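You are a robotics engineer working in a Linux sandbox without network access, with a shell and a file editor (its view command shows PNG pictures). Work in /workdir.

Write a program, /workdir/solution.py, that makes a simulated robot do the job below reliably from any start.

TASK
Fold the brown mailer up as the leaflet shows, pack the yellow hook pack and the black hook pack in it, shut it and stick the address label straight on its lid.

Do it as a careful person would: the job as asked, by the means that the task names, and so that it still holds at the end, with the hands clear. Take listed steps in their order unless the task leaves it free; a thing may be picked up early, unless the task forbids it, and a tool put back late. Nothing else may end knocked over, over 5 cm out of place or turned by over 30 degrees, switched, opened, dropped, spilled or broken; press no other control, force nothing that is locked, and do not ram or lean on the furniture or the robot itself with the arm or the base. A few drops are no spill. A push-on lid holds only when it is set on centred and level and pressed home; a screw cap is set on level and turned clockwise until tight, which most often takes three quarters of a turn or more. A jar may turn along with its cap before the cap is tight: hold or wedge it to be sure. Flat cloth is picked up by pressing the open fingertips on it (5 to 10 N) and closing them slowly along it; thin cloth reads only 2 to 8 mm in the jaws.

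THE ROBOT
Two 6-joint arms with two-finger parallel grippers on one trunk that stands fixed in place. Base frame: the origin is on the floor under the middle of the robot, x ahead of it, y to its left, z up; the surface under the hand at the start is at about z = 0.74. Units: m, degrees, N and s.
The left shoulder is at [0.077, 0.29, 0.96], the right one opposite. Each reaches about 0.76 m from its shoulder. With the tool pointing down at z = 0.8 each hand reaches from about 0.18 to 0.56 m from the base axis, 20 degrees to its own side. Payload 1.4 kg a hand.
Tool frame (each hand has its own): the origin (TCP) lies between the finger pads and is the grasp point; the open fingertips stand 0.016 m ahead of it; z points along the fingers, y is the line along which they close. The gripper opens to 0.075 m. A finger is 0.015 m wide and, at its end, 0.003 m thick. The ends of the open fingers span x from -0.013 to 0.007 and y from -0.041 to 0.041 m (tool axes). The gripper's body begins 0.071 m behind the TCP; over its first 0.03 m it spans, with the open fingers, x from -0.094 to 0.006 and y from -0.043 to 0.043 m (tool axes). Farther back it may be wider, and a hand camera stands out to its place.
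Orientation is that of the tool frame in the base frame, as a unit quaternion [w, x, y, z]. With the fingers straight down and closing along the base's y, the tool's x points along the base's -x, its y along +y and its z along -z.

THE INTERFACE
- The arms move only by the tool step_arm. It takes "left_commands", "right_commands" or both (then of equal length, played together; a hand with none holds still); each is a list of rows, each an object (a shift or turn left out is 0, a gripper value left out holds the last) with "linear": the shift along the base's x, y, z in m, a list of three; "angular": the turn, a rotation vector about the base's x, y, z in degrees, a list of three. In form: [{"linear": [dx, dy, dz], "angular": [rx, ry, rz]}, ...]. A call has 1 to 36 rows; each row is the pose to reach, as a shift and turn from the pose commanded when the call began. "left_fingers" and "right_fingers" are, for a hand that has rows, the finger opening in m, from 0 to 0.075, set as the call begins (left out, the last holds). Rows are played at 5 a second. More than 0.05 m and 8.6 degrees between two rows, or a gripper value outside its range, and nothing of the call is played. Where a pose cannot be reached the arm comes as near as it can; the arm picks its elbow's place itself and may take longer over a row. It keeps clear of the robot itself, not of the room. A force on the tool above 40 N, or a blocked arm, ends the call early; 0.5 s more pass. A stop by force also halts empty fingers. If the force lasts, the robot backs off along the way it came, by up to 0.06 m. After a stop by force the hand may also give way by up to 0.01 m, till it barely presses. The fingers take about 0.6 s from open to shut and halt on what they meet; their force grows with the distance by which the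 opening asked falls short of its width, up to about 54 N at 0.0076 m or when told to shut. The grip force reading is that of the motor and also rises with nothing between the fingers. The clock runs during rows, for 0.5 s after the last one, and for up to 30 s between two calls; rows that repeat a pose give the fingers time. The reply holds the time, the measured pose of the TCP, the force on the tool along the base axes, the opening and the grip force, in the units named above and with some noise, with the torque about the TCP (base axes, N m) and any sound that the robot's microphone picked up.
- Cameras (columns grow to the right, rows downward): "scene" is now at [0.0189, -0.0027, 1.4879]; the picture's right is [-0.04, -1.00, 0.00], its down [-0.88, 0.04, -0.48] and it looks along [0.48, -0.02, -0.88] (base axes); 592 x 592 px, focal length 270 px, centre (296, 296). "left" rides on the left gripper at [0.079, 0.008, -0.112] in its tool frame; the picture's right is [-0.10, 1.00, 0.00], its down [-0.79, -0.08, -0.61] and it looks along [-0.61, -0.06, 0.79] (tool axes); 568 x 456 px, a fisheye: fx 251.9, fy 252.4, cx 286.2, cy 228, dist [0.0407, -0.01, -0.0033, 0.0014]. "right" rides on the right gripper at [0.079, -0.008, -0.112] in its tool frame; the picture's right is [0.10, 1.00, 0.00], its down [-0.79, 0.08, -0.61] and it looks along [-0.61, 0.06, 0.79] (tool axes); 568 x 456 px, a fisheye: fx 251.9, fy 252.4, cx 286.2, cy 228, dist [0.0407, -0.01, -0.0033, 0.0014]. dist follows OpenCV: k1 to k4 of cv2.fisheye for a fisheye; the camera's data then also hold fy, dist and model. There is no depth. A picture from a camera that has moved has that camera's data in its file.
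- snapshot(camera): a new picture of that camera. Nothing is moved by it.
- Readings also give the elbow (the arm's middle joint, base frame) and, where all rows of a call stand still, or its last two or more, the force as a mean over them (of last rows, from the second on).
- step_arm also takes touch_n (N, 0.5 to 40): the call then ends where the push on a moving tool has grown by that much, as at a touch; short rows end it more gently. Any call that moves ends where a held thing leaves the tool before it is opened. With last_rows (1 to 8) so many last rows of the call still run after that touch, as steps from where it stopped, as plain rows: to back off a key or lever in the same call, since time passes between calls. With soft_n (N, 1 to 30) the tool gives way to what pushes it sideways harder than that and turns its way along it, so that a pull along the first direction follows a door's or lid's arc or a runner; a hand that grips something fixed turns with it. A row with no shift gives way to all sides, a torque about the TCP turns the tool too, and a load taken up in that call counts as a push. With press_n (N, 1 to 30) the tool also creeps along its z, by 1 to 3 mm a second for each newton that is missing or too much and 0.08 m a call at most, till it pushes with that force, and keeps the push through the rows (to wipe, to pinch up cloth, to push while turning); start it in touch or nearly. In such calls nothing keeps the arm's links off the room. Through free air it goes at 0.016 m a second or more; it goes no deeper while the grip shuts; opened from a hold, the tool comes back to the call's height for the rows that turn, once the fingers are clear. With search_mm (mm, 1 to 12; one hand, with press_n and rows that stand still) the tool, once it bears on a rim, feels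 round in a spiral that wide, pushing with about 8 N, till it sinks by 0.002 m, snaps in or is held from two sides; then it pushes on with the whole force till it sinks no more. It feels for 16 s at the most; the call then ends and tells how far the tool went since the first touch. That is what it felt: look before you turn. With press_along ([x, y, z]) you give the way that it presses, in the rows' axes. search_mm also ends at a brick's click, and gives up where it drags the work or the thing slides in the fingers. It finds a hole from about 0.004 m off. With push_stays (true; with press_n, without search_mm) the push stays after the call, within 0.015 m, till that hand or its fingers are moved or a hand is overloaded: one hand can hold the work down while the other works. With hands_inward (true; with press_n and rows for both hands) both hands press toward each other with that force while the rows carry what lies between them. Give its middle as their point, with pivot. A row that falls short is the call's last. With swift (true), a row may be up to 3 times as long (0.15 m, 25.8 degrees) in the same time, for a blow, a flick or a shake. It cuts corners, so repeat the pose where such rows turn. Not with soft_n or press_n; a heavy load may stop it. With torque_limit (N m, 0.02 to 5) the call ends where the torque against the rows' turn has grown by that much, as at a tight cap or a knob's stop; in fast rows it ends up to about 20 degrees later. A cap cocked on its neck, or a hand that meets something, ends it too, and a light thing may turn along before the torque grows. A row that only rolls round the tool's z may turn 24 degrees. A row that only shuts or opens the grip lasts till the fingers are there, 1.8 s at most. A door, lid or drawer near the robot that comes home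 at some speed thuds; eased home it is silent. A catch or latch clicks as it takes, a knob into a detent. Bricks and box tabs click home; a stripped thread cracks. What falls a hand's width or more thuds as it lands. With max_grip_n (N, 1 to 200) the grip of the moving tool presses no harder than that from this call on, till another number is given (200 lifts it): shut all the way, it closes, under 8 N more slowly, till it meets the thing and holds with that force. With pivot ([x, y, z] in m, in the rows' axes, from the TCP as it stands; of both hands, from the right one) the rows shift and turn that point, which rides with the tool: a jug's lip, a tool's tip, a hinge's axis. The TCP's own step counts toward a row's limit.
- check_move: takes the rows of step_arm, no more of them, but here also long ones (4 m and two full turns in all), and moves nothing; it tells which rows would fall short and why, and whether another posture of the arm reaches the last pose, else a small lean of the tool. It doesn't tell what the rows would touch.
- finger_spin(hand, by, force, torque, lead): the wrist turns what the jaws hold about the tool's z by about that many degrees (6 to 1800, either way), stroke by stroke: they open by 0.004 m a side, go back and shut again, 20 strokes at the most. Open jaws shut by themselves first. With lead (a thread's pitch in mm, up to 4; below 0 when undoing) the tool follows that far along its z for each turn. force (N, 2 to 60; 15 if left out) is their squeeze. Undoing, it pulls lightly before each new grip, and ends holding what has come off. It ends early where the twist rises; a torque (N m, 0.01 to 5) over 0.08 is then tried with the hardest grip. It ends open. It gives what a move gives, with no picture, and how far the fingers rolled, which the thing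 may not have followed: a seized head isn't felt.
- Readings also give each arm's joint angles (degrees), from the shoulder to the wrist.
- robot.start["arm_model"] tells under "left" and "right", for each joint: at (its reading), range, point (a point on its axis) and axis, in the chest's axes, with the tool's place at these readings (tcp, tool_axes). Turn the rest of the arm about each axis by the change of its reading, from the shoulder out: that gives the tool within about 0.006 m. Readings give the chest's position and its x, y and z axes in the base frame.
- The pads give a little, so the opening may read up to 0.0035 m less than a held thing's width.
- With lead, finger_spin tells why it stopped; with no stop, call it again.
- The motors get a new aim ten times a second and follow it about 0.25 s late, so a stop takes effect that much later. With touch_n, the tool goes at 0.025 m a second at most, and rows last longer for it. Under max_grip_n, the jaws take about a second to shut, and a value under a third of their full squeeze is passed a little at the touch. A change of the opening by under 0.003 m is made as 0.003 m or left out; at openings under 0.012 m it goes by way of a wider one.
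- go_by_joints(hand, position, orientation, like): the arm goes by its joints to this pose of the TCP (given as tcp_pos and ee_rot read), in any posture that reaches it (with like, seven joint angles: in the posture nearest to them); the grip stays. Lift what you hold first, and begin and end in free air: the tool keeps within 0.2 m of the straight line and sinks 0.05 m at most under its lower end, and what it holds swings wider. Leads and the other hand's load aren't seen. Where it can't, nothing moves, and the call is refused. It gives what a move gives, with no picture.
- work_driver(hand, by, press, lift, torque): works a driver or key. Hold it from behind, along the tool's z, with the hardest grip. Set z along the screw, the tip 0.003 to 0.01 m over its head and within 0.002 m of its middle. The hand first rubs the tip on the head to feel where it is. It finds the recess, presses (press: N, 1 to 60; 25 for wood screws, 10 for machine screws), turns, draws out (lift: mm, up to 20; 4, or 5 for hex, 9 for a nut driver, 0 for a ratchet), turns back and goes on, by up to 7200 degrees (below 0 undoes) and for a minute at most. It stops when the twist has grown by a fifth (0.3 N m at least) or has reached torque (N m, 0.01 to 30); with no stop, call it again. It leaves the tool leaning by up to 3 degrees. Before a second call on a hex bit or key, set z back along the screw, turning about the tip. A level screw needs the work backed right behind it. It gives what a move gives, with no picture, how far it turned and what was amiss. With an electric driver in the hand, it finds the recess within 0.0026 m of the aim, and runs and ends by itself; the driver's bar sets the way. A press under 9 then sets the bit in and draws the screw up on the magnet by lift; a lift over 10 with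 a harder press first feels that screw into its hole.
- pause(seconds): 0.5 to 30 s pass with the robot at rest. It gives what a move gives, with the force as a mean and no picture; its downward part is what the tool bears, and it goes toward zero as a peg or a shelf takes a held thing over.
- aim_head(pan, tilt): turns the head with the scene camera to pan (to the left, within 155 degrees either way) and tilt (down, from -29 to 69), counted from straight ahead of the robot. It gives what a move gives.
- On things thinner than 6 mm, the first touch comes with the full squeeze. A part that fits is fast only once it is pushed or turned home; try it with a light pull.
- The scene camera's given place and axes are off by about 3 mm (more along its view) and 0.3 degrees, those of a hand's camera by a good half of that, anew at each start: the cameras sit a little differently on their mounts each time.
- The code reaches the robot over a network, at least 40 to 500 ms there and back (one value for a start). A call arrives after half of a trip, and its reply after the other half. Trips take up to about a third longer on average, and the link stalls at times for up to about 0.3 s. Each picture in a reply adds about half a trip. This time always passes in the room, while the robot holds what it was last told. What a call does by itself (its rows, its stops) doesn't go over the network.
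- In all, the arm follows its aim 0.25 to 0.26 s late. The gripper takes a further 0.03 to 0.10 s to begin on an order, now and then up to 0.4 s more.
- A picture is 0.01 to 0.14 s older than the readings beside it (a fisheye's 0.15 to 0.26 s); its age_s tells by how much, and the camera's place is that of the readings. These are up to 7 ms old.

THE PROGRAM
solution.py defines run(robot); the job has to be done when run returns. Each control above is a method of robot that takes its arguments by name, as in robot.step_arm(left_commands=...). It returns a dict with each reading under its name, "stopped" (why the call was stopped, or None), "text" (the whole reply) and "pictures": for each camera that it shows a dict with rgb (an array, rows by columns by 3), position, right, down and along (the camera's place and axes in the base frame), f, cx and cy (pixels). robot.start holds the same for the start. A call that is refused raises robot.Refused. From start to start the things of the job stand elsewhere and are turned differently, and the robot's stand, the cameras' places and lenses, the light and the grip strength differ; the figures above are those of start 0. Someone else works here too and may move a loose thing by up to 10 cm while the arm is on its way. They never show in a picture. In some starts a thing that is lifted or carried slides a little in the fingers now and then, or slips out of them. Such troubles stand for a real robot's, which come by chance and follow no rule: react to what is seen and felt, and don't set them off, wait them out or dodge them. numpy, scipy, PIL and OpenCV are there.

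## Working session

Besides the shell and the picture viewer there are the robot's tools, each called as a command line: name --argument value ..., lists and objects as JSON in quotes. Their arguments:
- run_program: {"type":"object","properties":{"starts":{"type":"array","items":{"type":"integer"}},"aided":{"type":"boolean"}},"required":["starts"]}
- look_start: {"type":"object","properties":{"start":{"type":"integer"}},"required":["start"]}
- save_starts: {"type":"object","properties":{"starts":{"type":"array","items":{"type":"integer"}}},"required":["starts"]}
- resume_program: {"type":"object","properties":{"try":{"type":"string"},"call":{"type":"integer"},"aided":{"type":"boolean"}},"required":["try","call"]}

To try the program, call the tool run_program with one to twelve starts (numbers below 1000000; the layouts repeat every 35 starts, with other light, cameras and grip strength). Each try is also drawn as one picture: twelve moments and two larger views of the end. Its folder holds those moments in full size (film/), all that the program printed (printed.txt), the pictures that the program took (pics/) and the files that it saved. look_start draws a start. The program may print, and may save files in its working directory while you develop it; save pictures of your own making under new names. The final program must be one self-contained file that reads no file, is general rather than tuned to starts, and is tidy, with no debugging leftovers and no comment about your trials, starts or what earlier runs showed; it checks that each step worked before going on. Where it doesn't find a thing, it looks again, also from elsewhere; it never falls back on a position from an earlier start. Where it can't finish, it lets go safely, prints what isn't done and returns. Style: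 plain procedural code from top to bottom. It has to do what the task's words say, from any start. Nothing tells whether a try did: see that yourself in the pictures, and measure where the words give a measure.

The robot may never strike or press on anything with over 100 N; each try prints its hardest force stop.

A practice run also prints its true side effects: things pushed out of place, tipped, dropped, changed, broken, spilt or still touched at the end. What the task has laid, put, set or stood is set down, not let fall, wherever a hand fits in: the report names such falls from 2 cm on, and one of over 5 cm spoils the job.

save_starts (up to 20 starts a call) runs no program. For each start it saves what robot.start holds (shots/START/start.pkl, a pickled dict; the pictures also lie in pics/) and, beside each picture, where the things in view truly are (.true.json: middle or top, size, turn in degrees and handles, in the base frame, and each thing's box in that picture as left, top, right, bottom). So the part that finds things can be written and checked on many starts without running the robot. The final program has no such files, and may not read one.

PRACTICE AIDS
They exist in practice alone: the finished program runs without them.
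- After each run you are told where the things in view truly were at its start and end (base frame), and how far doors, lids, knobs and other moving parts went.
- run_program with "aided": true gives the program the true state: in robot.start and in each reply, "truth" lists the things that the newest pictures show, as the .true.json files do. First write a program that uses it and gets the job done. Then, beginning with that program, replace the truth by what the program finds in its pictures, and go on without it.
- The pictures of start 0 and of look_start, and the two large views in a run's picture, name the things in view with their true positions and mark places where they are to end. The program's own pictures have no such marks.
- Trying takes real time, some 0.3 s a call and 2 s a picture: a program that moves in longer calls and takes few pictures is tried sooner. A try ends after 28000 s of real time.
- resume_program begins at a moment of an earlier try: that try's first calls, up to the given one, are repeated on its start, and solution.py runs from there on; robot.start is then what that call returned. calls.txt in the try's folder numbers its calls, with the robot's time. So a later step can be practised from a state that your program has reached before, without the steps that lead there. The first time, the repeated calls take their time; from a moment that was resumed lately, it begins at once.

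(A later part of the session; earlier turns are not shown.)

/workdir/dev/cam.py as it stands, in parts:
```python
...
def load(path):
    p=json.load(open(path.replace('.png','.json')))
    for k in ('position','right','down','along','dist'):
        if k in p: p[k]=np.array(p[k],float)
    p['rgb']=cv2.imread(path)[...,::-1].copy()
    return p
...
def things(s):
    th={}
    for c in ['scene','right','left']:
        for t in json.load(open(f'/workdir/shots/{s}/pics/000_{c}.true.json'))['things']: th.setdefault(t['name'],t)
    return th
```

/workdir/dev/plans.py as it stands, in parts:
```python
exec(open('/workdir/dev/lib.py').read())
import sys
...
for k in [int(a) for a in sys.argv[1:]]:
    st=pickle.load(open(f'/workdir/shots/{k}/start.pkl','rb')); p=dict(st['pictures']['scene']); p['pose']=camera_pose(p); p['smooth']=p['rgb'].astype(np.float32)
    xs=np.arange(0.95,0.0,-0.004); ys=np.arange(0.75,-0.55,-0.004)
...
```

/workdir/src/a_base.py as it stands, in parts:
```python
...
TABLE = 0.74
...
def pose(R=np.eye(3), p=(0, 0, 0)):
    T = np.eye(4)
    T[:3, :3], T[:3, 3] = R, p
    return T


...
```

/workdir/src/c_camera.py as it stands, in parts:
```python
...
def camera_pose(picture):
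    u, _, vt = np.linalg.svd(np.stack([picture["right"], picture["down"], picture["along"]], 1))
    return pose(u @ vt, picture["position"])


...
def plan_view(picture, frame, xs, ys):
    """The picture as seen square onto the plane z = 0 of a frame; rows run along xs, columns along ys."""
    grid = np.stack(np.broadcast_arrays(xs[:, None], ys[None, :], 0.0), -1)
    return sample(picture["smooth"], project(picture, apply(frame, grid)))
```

View /workdir/dev/m.png

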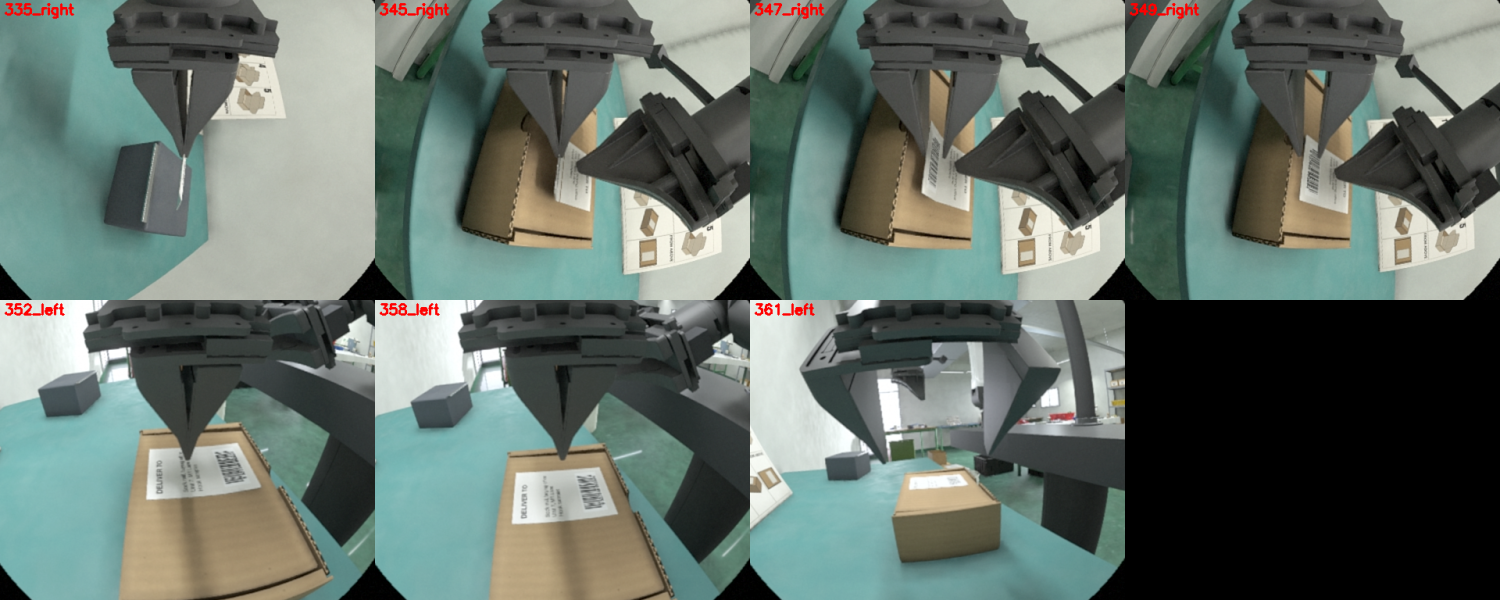

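View /workdir/runs/061_start0/film.png

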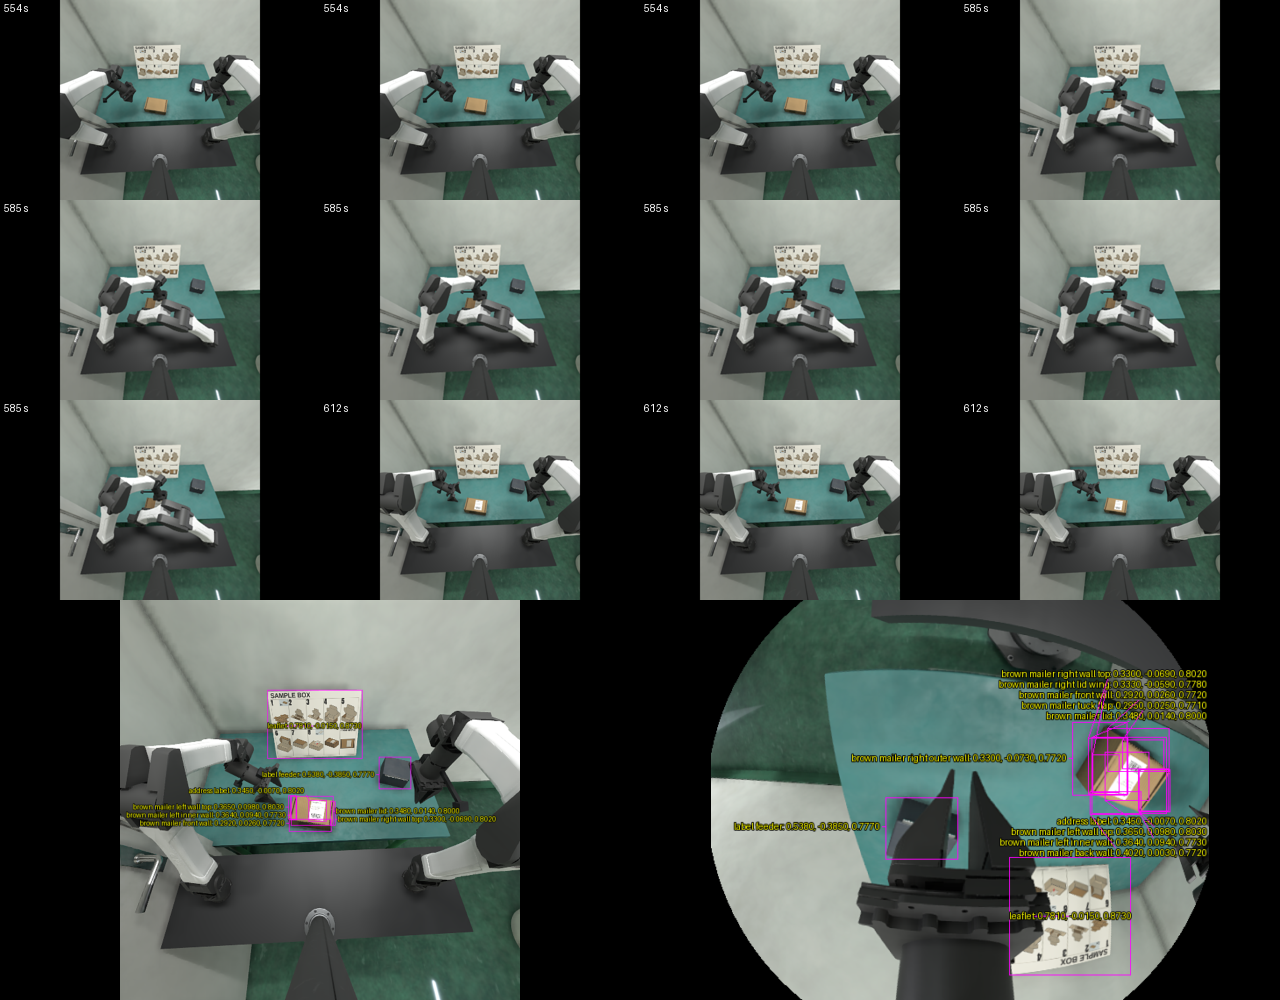

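```bash
cd /workdir; cat dev/plans.py dev/lib.py; cat > dev/t_table.py <<'E'
exec(open('/workdir/dev/lib.py').read())
import json
ims=[]
for s in [int(a) for a in sys.argv[1:]]:
    st=pickle.load(open(f'/workdir/shots/{s}/start.pkl','rb')); p=dict(st['pictures']['scene']); p['pose']=camera_pose(p); p['smooth']=p['rgb'].astype(np.float32)
    xs=np.arange(1.15,-0.25,-0.005); ys=np.arange(0.95,-0.75,-0.005)
    im=plan_view(p,pose(p=(0,0,TABLE)),xs,ys).astype(np.uint8)[...,::-1].copy()
    px=lambda x,y:(int((0.95-y)/0.005),int((1.15-x)/0.005))
    for x in (0,0.385,0.8): cv2.line(im,px(x,0.95),px(x,-0.75),(0,0,255))
    for y in (0,0.43): cv2.line(im,px(1.15,y),px(-0.25,y),(0,0,255))
    cv2.putText(im,str(s),(5,20),0,0.7,(255,0,0),2); ims.append(im)
    for c in('scene','left','right'):
        for t in json.load(open(f'/workdir/shots/{s}/pics/000_{c}.true.json'))['things']:
            if t['name'] in('door lever','leaflet'): print(s,c,t['name'],t['centre'],t.get('yaw'))
cv2.imwrite('/workdir/dev/m.png',np.vstack([np.hstack(ims[i:i+4]) for i in range(0,len(ims),4)]))
E
python3 dev/t_table.py 0 11 13 19 4 15 27 24 9 10 21 31
```

```text
exec(open('/workdir/dev/lib.py').read())
import sys
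ims=[]
for k in [int(a) for a in sys.argv[1:]]:
    st=pickle.load(open(f'/workdir/shots/{k}/start.pkl','rb')); p=dict(st['pictures']['scene']); p['pose']=camera_pose(p); p['smooth']=p['rgb'].astype(np.float32)
    xs=np.arange(0.95,0.0,-0.004); ys=np.arange(0.75,-0.55,-0.004)
    im=plan_view(p,pose(p=(0,0,TABLE)),xs,ys)[...,::-1].clip(0,255).astype(np.uint8).copy()
    for x in(0.2,0.4,0.6,0.8): cv2.line(im,(0,int((0.95-x)/0.004)),(12,int((0.95-x)/0.004)),(0,0,255))
    cv2.drawMarker(im,(int(0.75/0.004),int(0.55/0.004)),(0,0,255),0,10)
    cv2.putText(im,str(k),(15,18),0,0.6,(0,0,255),2); ims.append(im)
n=5
while len(ims)%n: ims.append(ims[0]*0)
cv2.imwrite('/workdir/dev/m.png',np.vstack([np.hstack(ims[i:i+n]) for i in range(0,len(ims),n)]))
import sys,glob,pickle,time
exec(''.join(open(f).read() for f in sorted(glob.glob('/workdir/src/[a-y]_*.py'))))
np.set_printoptions(precision=1, suppress=True, linewidth=200)
def prep(p):
    p['smooth']=p['rgb'].astype(np.float32); return p
def gridded(p,frame,xs,ys,gam=0.55):
    im=(255*(np.clip(plan_view(prep(p),frame,xs,ys),0,255)/255)**gam).astype(np.uint8).copy()
    for t in range(-300,300,10):
        for ax,a in ((0,xs),(1,ys)):
            i=int(np.argmin(abs(a-t/1000)))
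            if 0<i<len(a)-1:
                o=im.copy(); cv2.line(o,(0,i) if ax==0 else (i,0),(im.shape[1],i) if ax==0 else (i,im.shape[0]),(255,255,0) if t else (255,0,0),1); im=cv2.addWeighted(o,.35,im,.65,0)
                if t%20==0: cv2.putText(im,str(t),(0,i) if ax==0 else (i,12),0,0.4,(255,0,0),1)
    return im
11 scene door lever [0.139, 0.514, 1.021] None
11 left door lever [0.139, 0.514, 1.021] None
11 right door lever [0.139, 0.514, 1.021] None
13 scene door lever [0.139, 0.514, 1.021] None
13 left door lever [0.139, 0.514, 1.021] None
13 right door lever [0.139, 0.514, 1.021] None
19 scene door lever [0.239, 0.514, 1.021] None
19 left door lever [0.239, 0.514, 1.021] None
19 right door lever [0.239, 0.514, 1.021] None
```

View /workdir/dev/m.png

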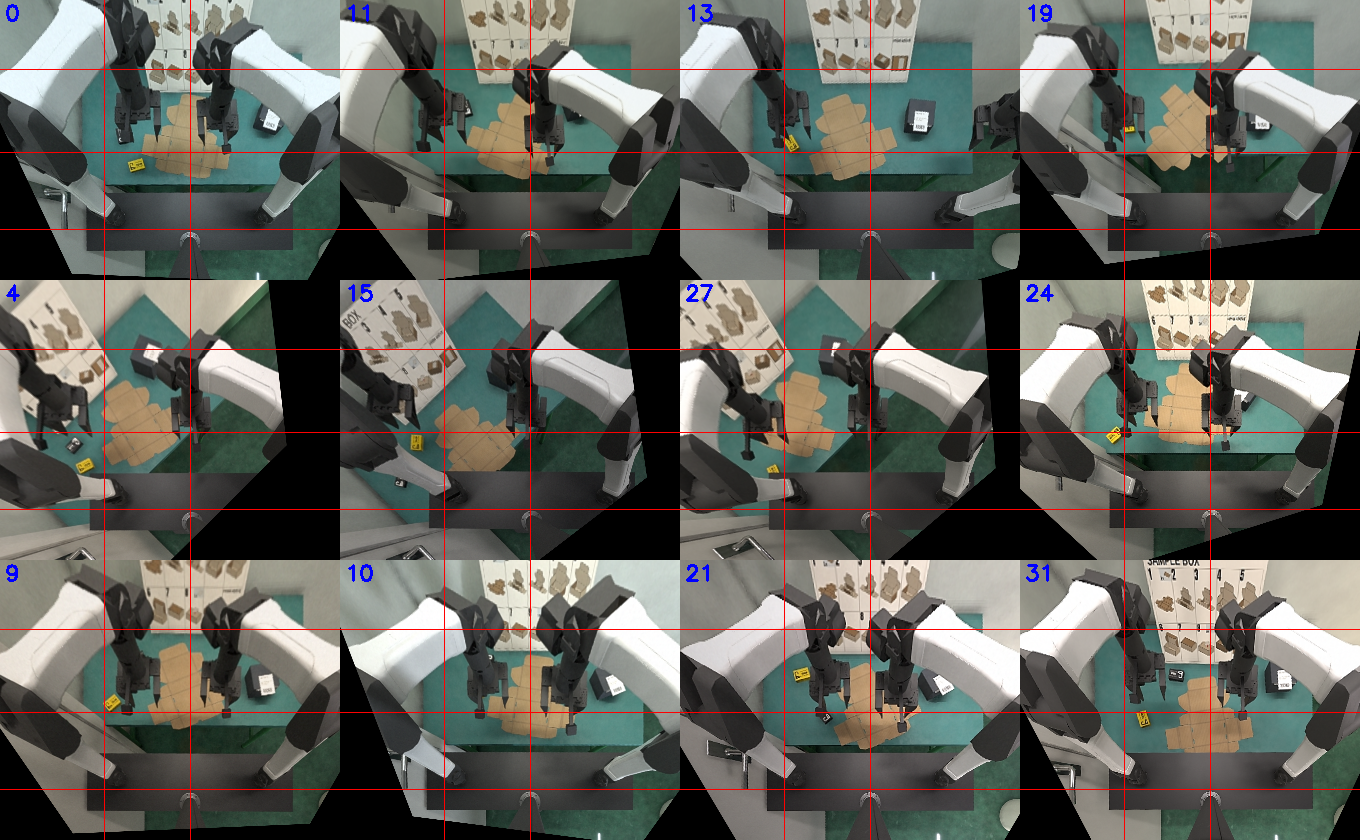

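```bash
cd /workdir; ls; wc -l src/*.py dev/*.py | tail -120; nproc; free -g
```

```text
dev
pics
runs
shots
solution.py
src
start0
   115 src/a_base.py
   164 src/b_motion.py
    46 src/c_camera.py
   119 src/d_blank.py
    29 src/e_setup.py
    50 src/f_model.py
   184 src/h_fold.py
    93 src/i_walls.py
    21 src/j_packs.py
    38 src/k_lid.py
     9 src/l_label.py
    66 dev/att.py
     8 dev/build.py
    37 dev/cam.py
    32 dev/col.py
    31 dev/col2.py
    73 dev/dry.py
    26 dev/errmodel.py
    55 dev/fitcal.py
    13 dev/fric.py
    62 dev/harness.py
    25 dev/k0.py
    12 dev/k1.py
    14 dev/lib.py
    13 dev/plans.py
    19 dev/show.py
    16 dev/stiff.py
     7 dev/t_blank.py
    15 dev/t_table.py
    15 dev/tab.py
    24 dev/x1.py
    31 dev/x10.py
    52 dev/x11.py
    34 dev/x12.py
     9 dev/x13.py
    12 dev/x14.py
     7 dev/x15.py
     6 dev/x16.py
    18 dev/x17.py
    16 dev/x18.py
    20 dev/x19.py
    32 dev/x2.py
    26 dev/x20.py
    16 dev/x3.py
    21 dev/x4.py
    24 dev/x5.py
    49 dev/x5_walls.py
    14 dev/x6.py
    37 dev/x7.py
    22 dev/x8.py
    27 dev/x9.py
    35 dev/x_cal.py
  1939 total
2
               total        used        free      shared  buff/cache   available
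Mem:               3           0           3           0           0           3
Swap:              0           0           0
```

```bash
cd /workdir; cat src/a_base.py src/b_motion.py src/c_camera.py
```

```text
import cv2
import numpy as np
from scipy.optimize import least_squares
from scipy.spatial.transform import Rotation

HANDS = ("left", "right")
SIDE = {"left": 1.0, "right": -1.0}
TABLE = 0.74
S = {}


class Failed(Exception):
    """A step that could not be done."""


# ---------------------------------------------------------------- poses

def vec(*a):
    return np.array(a, float)


def unit(v):
    return np.asarray(v, float) / np.linalg.norm(v)


def turn(rotvec_deg):
    return Rotation.from_rotvec(np.asarray(rotvec_deg, float), degrees=True).as_matrix()


def rx(a):
    return turn([a, 0, 0])


def ry(a):
    return turn([0, a, 0])


def rz(a):
    return turn([0, 0, a])


def rotvec(R):
    return Rotation.from_matrix(R).as_rotvec(degrees=True)


def pose(R=np.eye(3), p=(0, 0, 0)):
    T = np.eye(4)
    T[:3, :3], T[:3, 3] = R, p
    return T


def inv(T):
    return pose(T[:3, :3].T, -T[:3, :3].T @ T[:3, 3])


def apply(T, points):
    return np.asarray(points, float) @ T[:3, :3].T + T[:3, 3]


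def shifted(T, d):
    return pose(T[:3, :3], T[:3, 3] + d)


def between(A, B, f):
    return pose(turn(f * rotvec(B[:3, :3] @ A[:3, :3].T)) @ A[:3, :3], A[:3, 3] + f * (B[:3, 3] - A[:3, 3]))


DOWN = ry(180)

# ---------------------------------------------------------------- the arms' geometry

LIMITS = np.array([[-148, 173], [-88, 118], [2, 175], [-88, 88], [2, 178], [-118, 118]], float)
UPPER, FORE, FORE_BEND = 0.264, np.hypot(0.245, 0.06), np.degrees(np.arctan2(0.06, 0.245))
WRIST = 0.074
WRIST_TO_TCP = vec(0.044, 0, 0.1663)


def arm_frames(hand, q):
    """Frames of the upper arm, forearm, wrist link, wrist centre and tool at the joint angles q."""
    s = SIDE[hand]
    shoulder = pose(rz(-s * q[0]), (0.06, 0.3 * s, 0.96)) @ pose(ry(q[1]), (0.02, 0, 0))
    elbow = shoulder @ pose(ry(q[2] - 90), (0, 0, UPPER))
    link = elbow @ pose(ry(q[3] - 90), (0.245, 0, 0.06))
    wrist = link @ pose(rx(s * (q[4] - 90)), (0, 0, -WRIST))
    tool = wrist @ pose(rz(s * q[5]) @ DOWN) @ pose(p=WRIST_TO_TCP)
    return shoulder, elbow, link, wrist, tool


def joints_for(hand, T):
    """Joint angles for a tool pose, and how far (degrees) they keep from their limits; below 0: out of reach."""
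    s = SIDE[hand]
    centre = T[:3, 3] - T[:3, :3] @ WRIST_TO_TCP - vec(0.06, 0.3 * s, 0.96)
    heading = np.degrees(np.arctan2(centre[1], centre[0]))
    R = rz(-heading) @ T[:3, :3] @ DOWN.T
    pitch = np.degrees(np.arctan2(R[0, 2], R[2, 2]))
    lean = np.degrees(np.arcsin(np.clip(-R[1, 2], -1, 1)))
    roll = np.degrees(np.arctan2(R[1, 0], R[1, 1]))
    x = np.hypot(centre[0], centre[1]) - 0.02 + WRIST * np.sin(np.radians(pitch))
    z = centre[2] + WRIST * np.cos(np.radians(pitch))
    cosine = (x * x + z * z - UPPER ** 2 - FORE ** 2) / (2 * UPPER * FORE)
    bend = np.arccos(np.clip(cosine, -1, 1))
    q2 = np.degrees(np.arctan2(x, z) - np.arctan2(FORE * np.sin(bend), UPPER + FORE * np.cos(bend)))
    q3 = np.degrees(bend) + FORE_BEND
    q = vec(-s * heading, q2, q3, pitch + 180 - q2 - q3, 90 + s * lean, s * roll)
    margin = min(np.min(q - LIMITS[:, 0]), np.min(LIMITS[:, 1] - q), np.degrees(bend) - 12 - 100 * max(0, cosine - 1))
    return q, margin


def read_pose(reply, hand):
    return pose(Rotation.from_quat(np.roll(reply[hand + "_ee_rot"], -1)).as_matrix(), reply[hand + "_tcp_pos"])


def read_joints(reply, hand):
    return np.delete(np.array(reply[hand + "_joint angles"], float), 2)


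# ---------------------------------------------------------------- moving

FRICTION = vec(0.2, 0.68, 0.38, 0.33, 0.34, 0.36)
STIFFNESS = np.radians([80, 80, 80, 10, 10, 10]) / 1.17
TIP = vec(0.0015, 0, 0.016)


def small(x):
    return pose(turn(x[:3]), np.asarray(x[3:6]) / 1000)


def true_pose(hand, q, error=None):
    """Where the tool really is at the read joint angles q, by the arm's calibration."""
    x = S["error"][hand] if error is None else error
    foot = pose(p=(0.06, 0.3 * SIDE[hand], 0.96))
    sag = np.zeros(6)
    frames = arm_frames(hand, q)
    weight = np.cross(frames[3][:3, 2], [0, 0, 1])
    sag[3], sag[4] = x[18] * weight @ frames[2][:3, 1], x[19] * SIDE[hand] * weight @ frames[2][:3, 0]
    return foot @ small(x[6:12]) @ inv(foot) @ arm_frames(hand, q + x[:6] + sag)[4] @ small(x[12:18])


def motor_joints(hand, T):
    """The joint readings at which the tool really is at T, and their margin to the limits."""
    M = T
    for _ in range(5):
        q, margin = joints_for(hand, M)
        now = true_pose(hand, q)
        M = arm_frames(hand, q)[4]
        M = pose(T[:3, :3] @ now[:3, :3].T @ M[:3, :3], M[:3, 3] + T[:3, 3] - now[:3, 3])
    return joints_for(hand, M)


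def wind_up(hand, q, force):
    """How far (degrees) the soft joints must be aimed past q for the fingertips to push with this force."""
    if not np.any(force):
        return np.zeros(6)
    tips = [apply(arm_frames(hand, q + step)[4], TIP) for step in np.vstack([np.zeros(6), 0.01 * np.eye(6)])]
    return (tips[1:] - tips[0]) @ force / np.radians(0.01) / STIFFNESS


def tool(hand):
    """The tool's pose. A part of the joints' give under a push does not show in their readings."""
    q = joints_for(hand, read_pose(S["reply"], hand))[0]
    return true_pose(hand, q - 0.145 * wind_up(hand, q, S["push"][hand]))


def opening(hand):
    return S["reply"][hand + "_gripper_width"]


def begin(robot):
    S.update(robot=robot, reply=robot.start, error={h: np.zeros(20) for h in HANDS})
    S["command"] = {h: read_pose(robot.start, h) for h in HANDS}
    S["aim"] = dict(S["command"])
    S["lag"] = {h: np.zeros(6) for h in HANDS}
    S["push"] = {h: np.zeros(3) for h in HANDS}
    S["mount"] = {h: inv(S["command"][h]) @ camera_pose(robot.start["pictures"][h]) for h in HANDS}


def play(commands, **options):
    """Sends motor poses, row by row, and keeps track of what is commanded."""
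    for hand, poses in commands.items():
        C = S["command"][hand]
        options[hand + "_commands"] = [{"linear": (T[:3, 3] - C[:3, 3]).tolist(),
                                        "angular": rotvec(T[:3, :3] @ C[:3, :3].T).tolist()} for T in poses]
    reply = S["reply"] = S["robot"].step_arm(**options)
    for hand, poses in commands.items():
        S["command"][hand] = poses[-1]
        if reply["stopped"] or hand + " hand out of reach" in reply["text"]:
            S["command"][hand] = read_pose(reply, hand)
            S["lag"][hand], S["push"][hand] = np.zeros(6), np.zeros(3)
            S["aim"][hand] = tool(hand)
    return reply["stopped"]


def move(paths, speed=0.15, fingers=None, rest=0, **options):
    """Moves one or both tools in step through their ways: lists of poses, or of (pose, force to push with)."""
    ways = {}
    for hand, path in paths.items():
        steps = [step if isinstance(step, tuple) else (step, np.zeros(3)) for step in (path if isinstance(path, list) else [path])]
        ways[hand] = [(S["aim"][hand], S["push"][hand])] + [(T, np.asarray(force, float)) for T, force in steps]
    legs = max(len(way) for way in ways.values())
    ways = {h: way + [way[-1]] * (legs - len(way)) for h, way in ways.items()}
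    spin = min(36, 15 + 200 * speed)
    times = [0]
    for i in range(legs - 1):
        times.append(times[-1] + 1e-4 + max(max(
            np.linalg.norm(way[i + 1][0][:3, 3] - way[i][0][:3, 3]) / speed,
            np.linalg.norm(rotvec(way[i + 1][0][:3, :3] @ way[i][0][:3, :3].T)) / spin,
            np.linalg.norm((way[i + 1][1] - way[i][1]) * [3, 3, 1]) / 20) for way in ways.values()))
    marks = [0]
    for b in times[1:]:
        if b - marks[-1] >= 0.15 or b == times[-1]:
            marks += list(np.linspace(marks[-1], b, 1 + int(np.ceil((b - marks[-1]) / 0.2)))[1:])
    rows = {h: [] for h in ways}
    for hand, way in ways.items():
        before = motor_joints(hand, way[0][0])[0]
        for f in np.interp(marks[1:], times, range(legs)):
            i = min(int(f), legs - 2)
            (A, a), (B, b) = way[i:i + 2]
            q, margin = motor_joints(hand, between(A, B, f - i))
            if margin < -8:
                raise Failed(f"the {hand} arm cannot reach its pose")
            S["lag"][hand] = np.clip(S["lag"][hand] + 4 * (q - before), -FRICTION, FRICTION)
            before = q
            q = q + S["lag"][hand] + wind_up(hand, q, a + (f - i) * (b - a))
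            rows[hand].append(arm_frames(hand, np.clip(q, LIMITS[:, 0] + 1, LIMITS[:, 1] - 1))[4])
        rows[hand] += [rows[hand][-1]] * rest
        S["aim"][hand], S["push"][hand] = way[-1]
    rows = thin_out(rows)
    options.update({h + "_fingers": w for h, w in (fingers or {}).items()})
    for i in range(0, len(next(iter(rows.values()))), 36):
        stopped = play({h: r[i:i + 36] for h, r in rows.items()}, **options)
        if stopped:
            return stopped
    return None


def swing(hand, A, B):
    """A way from pose A to pose B through free air that the joints can follow: a list of poses."""
    straight = [between(A, B, f) for f in np.linspace(0, 1, 9)[1:]]
    a, b = motor_joints(hand, A)[0], motor_joints(hand, B)[0]
    if all(motor_joints(hand, T)[1] > 0 for T in straight[:-1]) and abs(a[5] - b[5]) < 150:
        return straight
    way = [true_pose(hand, a + f * (b - a)) for f in np.linspace(0, 1, 9)[1:-1]]
    return [shifted(T, [0, 0, max(0, U[2, 3] - T[2, 3])]) for T, U in zip(way, straight)] + [B]


def thin_out(rows):
    """Puts in rows where a step would be longer than the robot takes."""
    out = {h: [S["command"][h]] for h in rows}
    for i in range(len(next(iter(rows.values())))):
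        n = 1 + int(max(max(np.linalg.norm(r[i][:3, 3] - out[h][-1][:3, 3]) / 0.048,
                            np.linalg.norm(rotvec(r[i][:3, :3] @ out[h][-1][:3, :3].T)) / 8.4) for h, r in rows.items()))
        for h, r in rows.items():
            out[h] += [between(out[h][-1], r[i], k / n) for k in range(1, n + 1)]
    return {h: r[1:] for h, r in out.items()}


def settle(*hands, within=0.001):
    """Takes out what friction has left between aim and place."""
    for _ in range(2):
        rows = {}
        for hand in hands:
            if np.linalg.norm(tool(hand)[:3, 3] - S["aim"][hand][:3, 3]) > within:
                aim = motor_joints(hand, S["aim"][hand])[0]
                now = joints_for(hand, read_pose(S["reply"], hand))[0]
                lead = joints_for(hand, S["command"][hand])[0] - now
                off = aim - now
                lead = np.where(np.abs(off) < 0.08, lead, np.where(lead * off > 0, lead, 0.7 * FRICTION * np.sign(off)))
                S["lag"][hand] = np.clip(lead, -1.6 * FRICTION, 1.6 * FRICTION)
                q = np.clip(aim + S["lag"][hand], LIMITS[:, 0] + 1, LIMITS[:, 1] - 1)
                rows[hand] = [arm_frames(hand, q)[4]] * 2
        if not rows:
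            return
        play(thin_out(rows))


def grip(widths, rows=4, **options):
    options.update({h + "_fingers": w for h, w in widths.items()})
    play({h: [S["command"][h]] * rows for h in widths}, **options)


# ---------------------------------------------------------------- cameras

def camera_pose(picture):
    u, _, vt = np.linalg.svd(np.stack([picture["right"], picture["down"], picture["along"]], 1))
    return pose(u @ vt, picture["position"])


def look(camera):
    """A new picture, with the camera's calibrated pose under "pose"."""
    picture = dict(S["robot"].snapshot(camera=camera)["pictures"][camera])
    picture["camera"] = camera
    if camera == "scene":
        picture["pose"] = camera_pose(picture) @ S.get("head error", np.eye(4))
    else:
        picture["joints"] = joints_for(camera, camera_pose(picture) @ inv(S["mount"][camera]))[0]
        picture["pose"] = true_pose(camera, picture["joints"]) @ S["mount"][camera]
    picture["smooth"] = cv2.GaussianBlur(picture["rgb"].astype(np.float32), (0, 0), 0.7)
    return picture


def project(picture, points, camera=None):
    c = apply(inv(picture["pose"] if camera is None else camera), points)
    if "dist" not in picture:
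        return c[..., :2] / np.maximum(c[..., 2:], 1e-3) * picture["f"] + [picture["cx"], picture["cy"]]
    r = np.hypot(c[..., 0], c[..., 1]) + 1e-12
    angle = np.arctan2(r, c[..., 2])
    scale = angle * np.polyval(list(picture["dist"][::-1]) + [1], angle * angle) / r
    return c[..., :2] * scale[..., None] * [picture["f"], picture["fy"]] + [picture["cx"], picture["cy"]]


def sample(image, uv):
    uv = np.asarray(uv, np.float32)
    return cv2.remap(image, uv[..., 0], uv[..., 1], cv2.INTER_LINEAR)


def redness(rgb):
    """Above 0 on card, well below 0 on the table top, about 0 on the robot."""
    return (rgb[..., 0] - rgb[..., 1]) / (rgb.sum(-1) + 30)


def plan_view(picture, frame, xs, ys):
    """The picture as seen square onto the plane z = 0 of a frame; rows run along xs, columns along ys."""
    grid = np.stack(np.broadcast_arrays(xs[:, None], ys[None, :], 0.0), -1)
    return sample(picture["smooth"], project(picture, apply(frame, grid)))
```

```bash
cd /workdir; cat src/d_blank.py src/e_setup.py src/f_model.py
```

```text
# ---------------------------------------------------------------- the flat blank
# The mailer's frame: origin under the middle of its floor, x toward the lid, y to the left, z up.

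CARD = 0.003
HALF_OUTLINE = np.array([
    (-117.5, 12), (-117.5, 85), (-116, 85), (-116, 116), (-101, 138), (-63, 138), (-57.5, 138), (-57.5, 149),
    (-52.5, 149), (-49.5, 216), (49.5, 216), (52.5, 149), (57.5, 149), (57.5, 138), (63, 138), (101, 138),
    (116, 116), (116, 85), (119, 83), (130, 102), (145, 114), (168, 128), (201, 128), (219.5, 78), (227.5, 73),
    (267, 73), (278, 69), (282, 58), (282, 0)]) / 1000
OUTLINE = np.vstack([HALF_OUTLINE, HALF_OUTLINE[::-1] * [1, -1]])


def edge_points(polygon, step=0.004):
    """Points along the long sides of a clockwise polygon, with their outward normals."""
    points, normals = [], []
    for a, b in zip(polygon, np.roll(polygon, -1, 0)):
        length = np.linalg.norm(b - a)
        for t in np.arange(0.004, length - 0.003, step) if length > 0.012 else []:
            points.append([*(a + (b - a) * t / length), CARD])
            normals.append([(a[1] - b[1]) / length, (b[0] - a[0]) / length, 0])
    return np.array(points), np.array(normals)


def find_edges(picture, camera, points, normals, reach):
    """Seeks the step from card to table across each point; gives which were found, where, and the normals."""
    uv = project(picture, points, camera)
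    along = project(picture, points + 1e-4 * np.cross(normals, [0, 0, 1]), camera) - uv
    across = np.c_[-along[:, 1], along[:, 0]] / np.linalg.norm(along, axis=1, keepdims=True)
    across *= np.sign(np.sum(across * (project(picture, points + 1e-4 * normals, camera) - uv), 1))[:, None]
    steps = np.arange(-reach - 6, reach + 6.1, 0.5)
    line = sample(picture["smooth"], uv[:, None] + steps[None, :, None] * across[:, None])
    red = redness(line)
    fall = (line[:, 10:-14, 0] - line[:, 14:-10, 0]) * ((red[:, 4:-20] > 0.02) & (red[:, 24:] < -0.05))
    i, k = np.arange(len(uv)), np.clip(fall.argmax(1), 1, fall.shape[1] - 2)
    a, b, c = fall[i, k - 1], fall[i, k], fall[i, k + 1]
    found = (b > 8) & (a > 0) & (c > 0) & (b >= a) & (b >= c)
    t = steps[12 + k] + 0.25 * (a - c) / np.minimum(a - 2 * b + c, -1e-6)
    return found, uv + t[:, None] * across, across


def fit_outline(picture, camera_of, count, reaches, stiffness):
    """Fits count numbers, which give the camera's pose in the mailer's frame, to the blank's outline."""
    points, normals = edge_points(OUTLINE)
    x = np.zeros(count)
    for reach in reaches:
        found, at, across = find_edges(picture, camera_of(x), points, normals, reach)
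        if found.sum() < 40:
            return x, 0
        start = x
        fit = least_squares(lambda y: np.r_[
            np.sum((project(picture, points[found], camera_of(y)) - at[found]) * across[found], 1),
            (y - start) * (0.5 if reach > 15 else 0.02), y * stiffness], x, loss="cauchy", f_scale=reach / 4)
        x = fit.x
    return x, int(np.sum(np.abs(fit.fun[:found.sum()]) < 1))


def on_table(x, y, yaw):
    return pose(rz(yaw), (x, y, TABLE))


def yaw_of(T):
    return np.degrees(np.arctan2(T[1, 0], T[0, 0]))


def find_blank(picture):
    """The pose of the flat blank in a scene picture, or None."""
    cell = 0.006
    xs, ys = np.arange(-0.25, 1.15, cell), np.arange(-0.75, 0.95, cell)
    red = redness(plan_view(picture, pose(p=(0, 0, TABLE + CARD)), xs, ys))
    vote = (np.clip((red - 0.03) / 0.03, 0, 1) - np.clip((-red - 0.03) / 0.04, 0, 1)).astype(np.float32)
    best, half = (0, None), 52
    for yaw in range(-180, 180, 3):
        shape = np.zeros((2 * half + 1, 2 * half + 1), np.uint8)
        corners = (OUTLINE @ rz(yaw)[:2, :2].T)[:, ::-1] / cell + half
        cv2.fillPoly(shape, [np.round(corners * 16).astype(np.int32)], 1, shift=4)
        weights = 2.0 * shape - cv2.dilate(shape, np.ones((7, 7), np.uint8))
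        _, score, _, (j, i) = cv2.minMaxLoc(cv2.matchTemplate(vote, weights.astype(np.float32), cv2.TM_CCORR))
        if score > best[0]:
            best = score, on_table(xs[i + half], ys[j + half], yaw)
    if best[1] is None:
        return None
    placed = lambda x: best[1] @ pose(rz(x[0]), (x[1] / 1000, x[2] / 1000, 0))
    x, hits = fit_outline(picture, lambda x: inv(placed(x)) @ picture["pose"], 3, (6, 4, 3, 2), 0)
    return placed(x) if hits > 120 else None


def calibrate_head(picture, blank):
    """Corrects the scene camera's pose so that the blank has its true size and shape on the table."""
    x, hits = fit_outline(picture, lambda x: inv(blank) @ picture["pose"] @ small(x), 6, (3, 2, 2),
                          vec(2, 2, 2, 0.2, 0.2, 0.1))
    if hits > 120:
        S["head error"] = S.get("head error", np.eye(4)) @ small(x)


def sight_blank(hand, blank):
    """Measures the tool's true pose from a picture of the blank and adds it to the arm's calibration."""
    picture = look(hand)
    guess = inv(blank) @ picture["pose"]
    camera_of = lambda x: pose(turn(x[:3]) @ guess[:3, :3], guess[:3, 3] + x[3:] / 1000)
    sights = S.setdefault("sights", {h: [] for h in HANDS})[hand]
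    x, hits = fit_outline(picture, camera_of, 6, (60, 40, 30, 20, 12, 6, 4, 3)[3 * (len(sights) > 1):], 0)
    if hits < 70:
        return False
    sights.append((picture["joints"], blank @ camera_of(x) @ inv(S["mount"][hand])))
    spread = vec(1, 1.5, 1.5, 5, 4, 3, 0.7, 0.7, 0.7, 12, 8, 4, 0.4, 0.4, 0.7, 2.5, 2.5, 2.5, 0.6, 0.6)
    usual = np.r_[np.zeros(18), 0.6, 0.6]

    def misfit(error):
        out = [(error - usual) / spread]
        for q, seen in sights:
            T = true_pose(hand, q, error)
            out += [rotvec(T[:3, :3] @ seen[:3, :3].T) / 0.35, (T[:3, 3] - seen[:3, 3]) / 0.001]
        return np.concatenate(out)

    S["error"][hand] = least_squares(misfit, S["error"][hand], loss="soft_l1", f_scale=2, max_nfev=8).x
    S["aim"][hand] = tool(hand)
    return True


# ---------------------------------------------------------------- getting ready

def hand_pose(tip, pointing=(0, 0, -1), camera_side=(-1, 0, 0), point=TIP):
    """The tool pose that puts a point of the tool at tip, fingers along pointing, hand camera to camera_side."""
    z = unit(pointing)
    x = unit(np.asarray(camera_side, float) - z * (z @ np.asarray(camera_side, float)))
    R = np.stack([x, np.cross(z, x), z], 1)
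    return pose(R, np.asarray(tip, float) - R @ point)


def park(*hands):
    move({h: swing(h, S["aim"][h], pose(DOWN, (0.29, 0.33 * SIDE[h], 0.99))) for h in hands}, speed=0.22)


def calibrate_arm(hand, blank):
    s = SIDE[hand]
    centre = blank[:3, 3]
    toward = np.degrees(np.arctan2(centre[1] - 0.3 * s, centre[0] - 0.06))
    for dx, dy, height, yaw, pitch, lean in ((0, 0.04, 0.13, 0, 0, 0), (-0.08, 0.1, 0.08, -30, -25, 0),
                                             (-0.04, -0.05, 0.07, 70, 0, -25), (0.08, 0, 0.07, 90, -10, 20),
                                             (0.1, 0.06, 0.08, 0, -30, 20), (0.06, 0.1, 0.07, -80, -10, -20),
                                             (-0.06, 0.06, 0.06, -60, 10, 20), (0, 0.06, 0.1, 20, 10, -15)):
        R = rz(toward) @ ry(pitch) @ rx(s * lean) @ rz(s * yaw) @ DOWN
        T = pose(R, centre + vec(dx, s * dy, height))
        if motor_joints(hand, T)[1] > 3:
            move({hand: swing(hand, S["aim"][hand], T)}, speed=0.2, rest=1)
            sight_blank(hand, blank)



# ---------------------------------------------------------------- the mailer's panels

def make_panels():
    """For each panel: its parent, its crease (x out along the flat panel, z up) and its outline in the flat blank."""
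    panels = {}

    def add(name, parent, origin, heading, outline):
        crease = pose(rz(heading), (origin[0] / 1000, origin[1] / 1000, CARD / 2))
        panels[name] = parent, crease, np.c_[np.array(outline, float), np.full(len(outline), 1.5)] / 1000

    def both(half):
        return half + [(x, -y) for x, y in half[::-1]]

    add("floor", None, (0, 0), 0, both([(-56.5, 88), (56.5, 88)]))
    add("front", "floor", (-56.5, 0), 180, both([(-107.5, 1), (-110.5, 7), (-117.5, 10), (-117.5, 85), (-56.5, 85)]))
    add("back", "floor", (56.5, 0), 0, both([(56.5, 85), (117.5, 85)]))
    add("lid", "back", (117.5, 0), 0, both([(117.5, 77), (227.5, 77)]))
    add("flap", "lid", (227.5, 0), 0, both([(227.5, 73), (267, 73), (278, 69), (282, 58)]))
    ear = [(60, 85), (60, 138), (101, 138), (116, 116), (116, 85)]
    for hand, s in SIDE.items():
        for name, parent, y, outline in (
                ("front ear", "front", 85, [(-x, y) for x, y in ear]), ("back ear", "back", 85, ear),
                ("wing", "lid", 77, [(119, 77), (119, 83), (130, 102), (145, 114), (168, 128), (201, 128), (219.5, 77)]),
                ("outer", "floor", 88.2, [(-57.5, 88.2), (-57.5, 149.3), (57.5, 149.3), (57.5, 88.2)]),
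                ("top", hand + " outer", 149.3, [(-52.5, 149.3), (-52.5, 156.1), (52.5, 156.1), (52.5, 149.3)]),
                ("inner", hand + " top", 156.1, [(-52.5, 156.1), (-49.5, 216), (49.5, 216), (52.5, 156.1)])):
            add(f"{hand} {name}", parent, (0, s * y), s * 90, [(x, s * y) for x, y in outline])
    return panels


PANELS = make_panels()


def placing(name, angles):
    """Takes points of the flat blank to where a panel has them at these crease angles, in the mailer's frame."""
    parent, crease, _ = PANELS[name]
    if parent is None:
        return np.eye(4)
    return placing(parent, angles) @ crease @ pose(ry(-angles[name])) @ inv(crease)


def crease_frame(name):
    return placing(PANELS[name][0], S["angles"]) @ PANELS[name][1]


def on_arc(name, angle, radius, along=0.0, behind=0.0):
    """The point, in the mailer's frame, that lies behind a panel's middle plane when its crease is at this angle."""
    return apply(crease_frame(name) @ pose(ry(-angle)), (radius, along, -behind))
```

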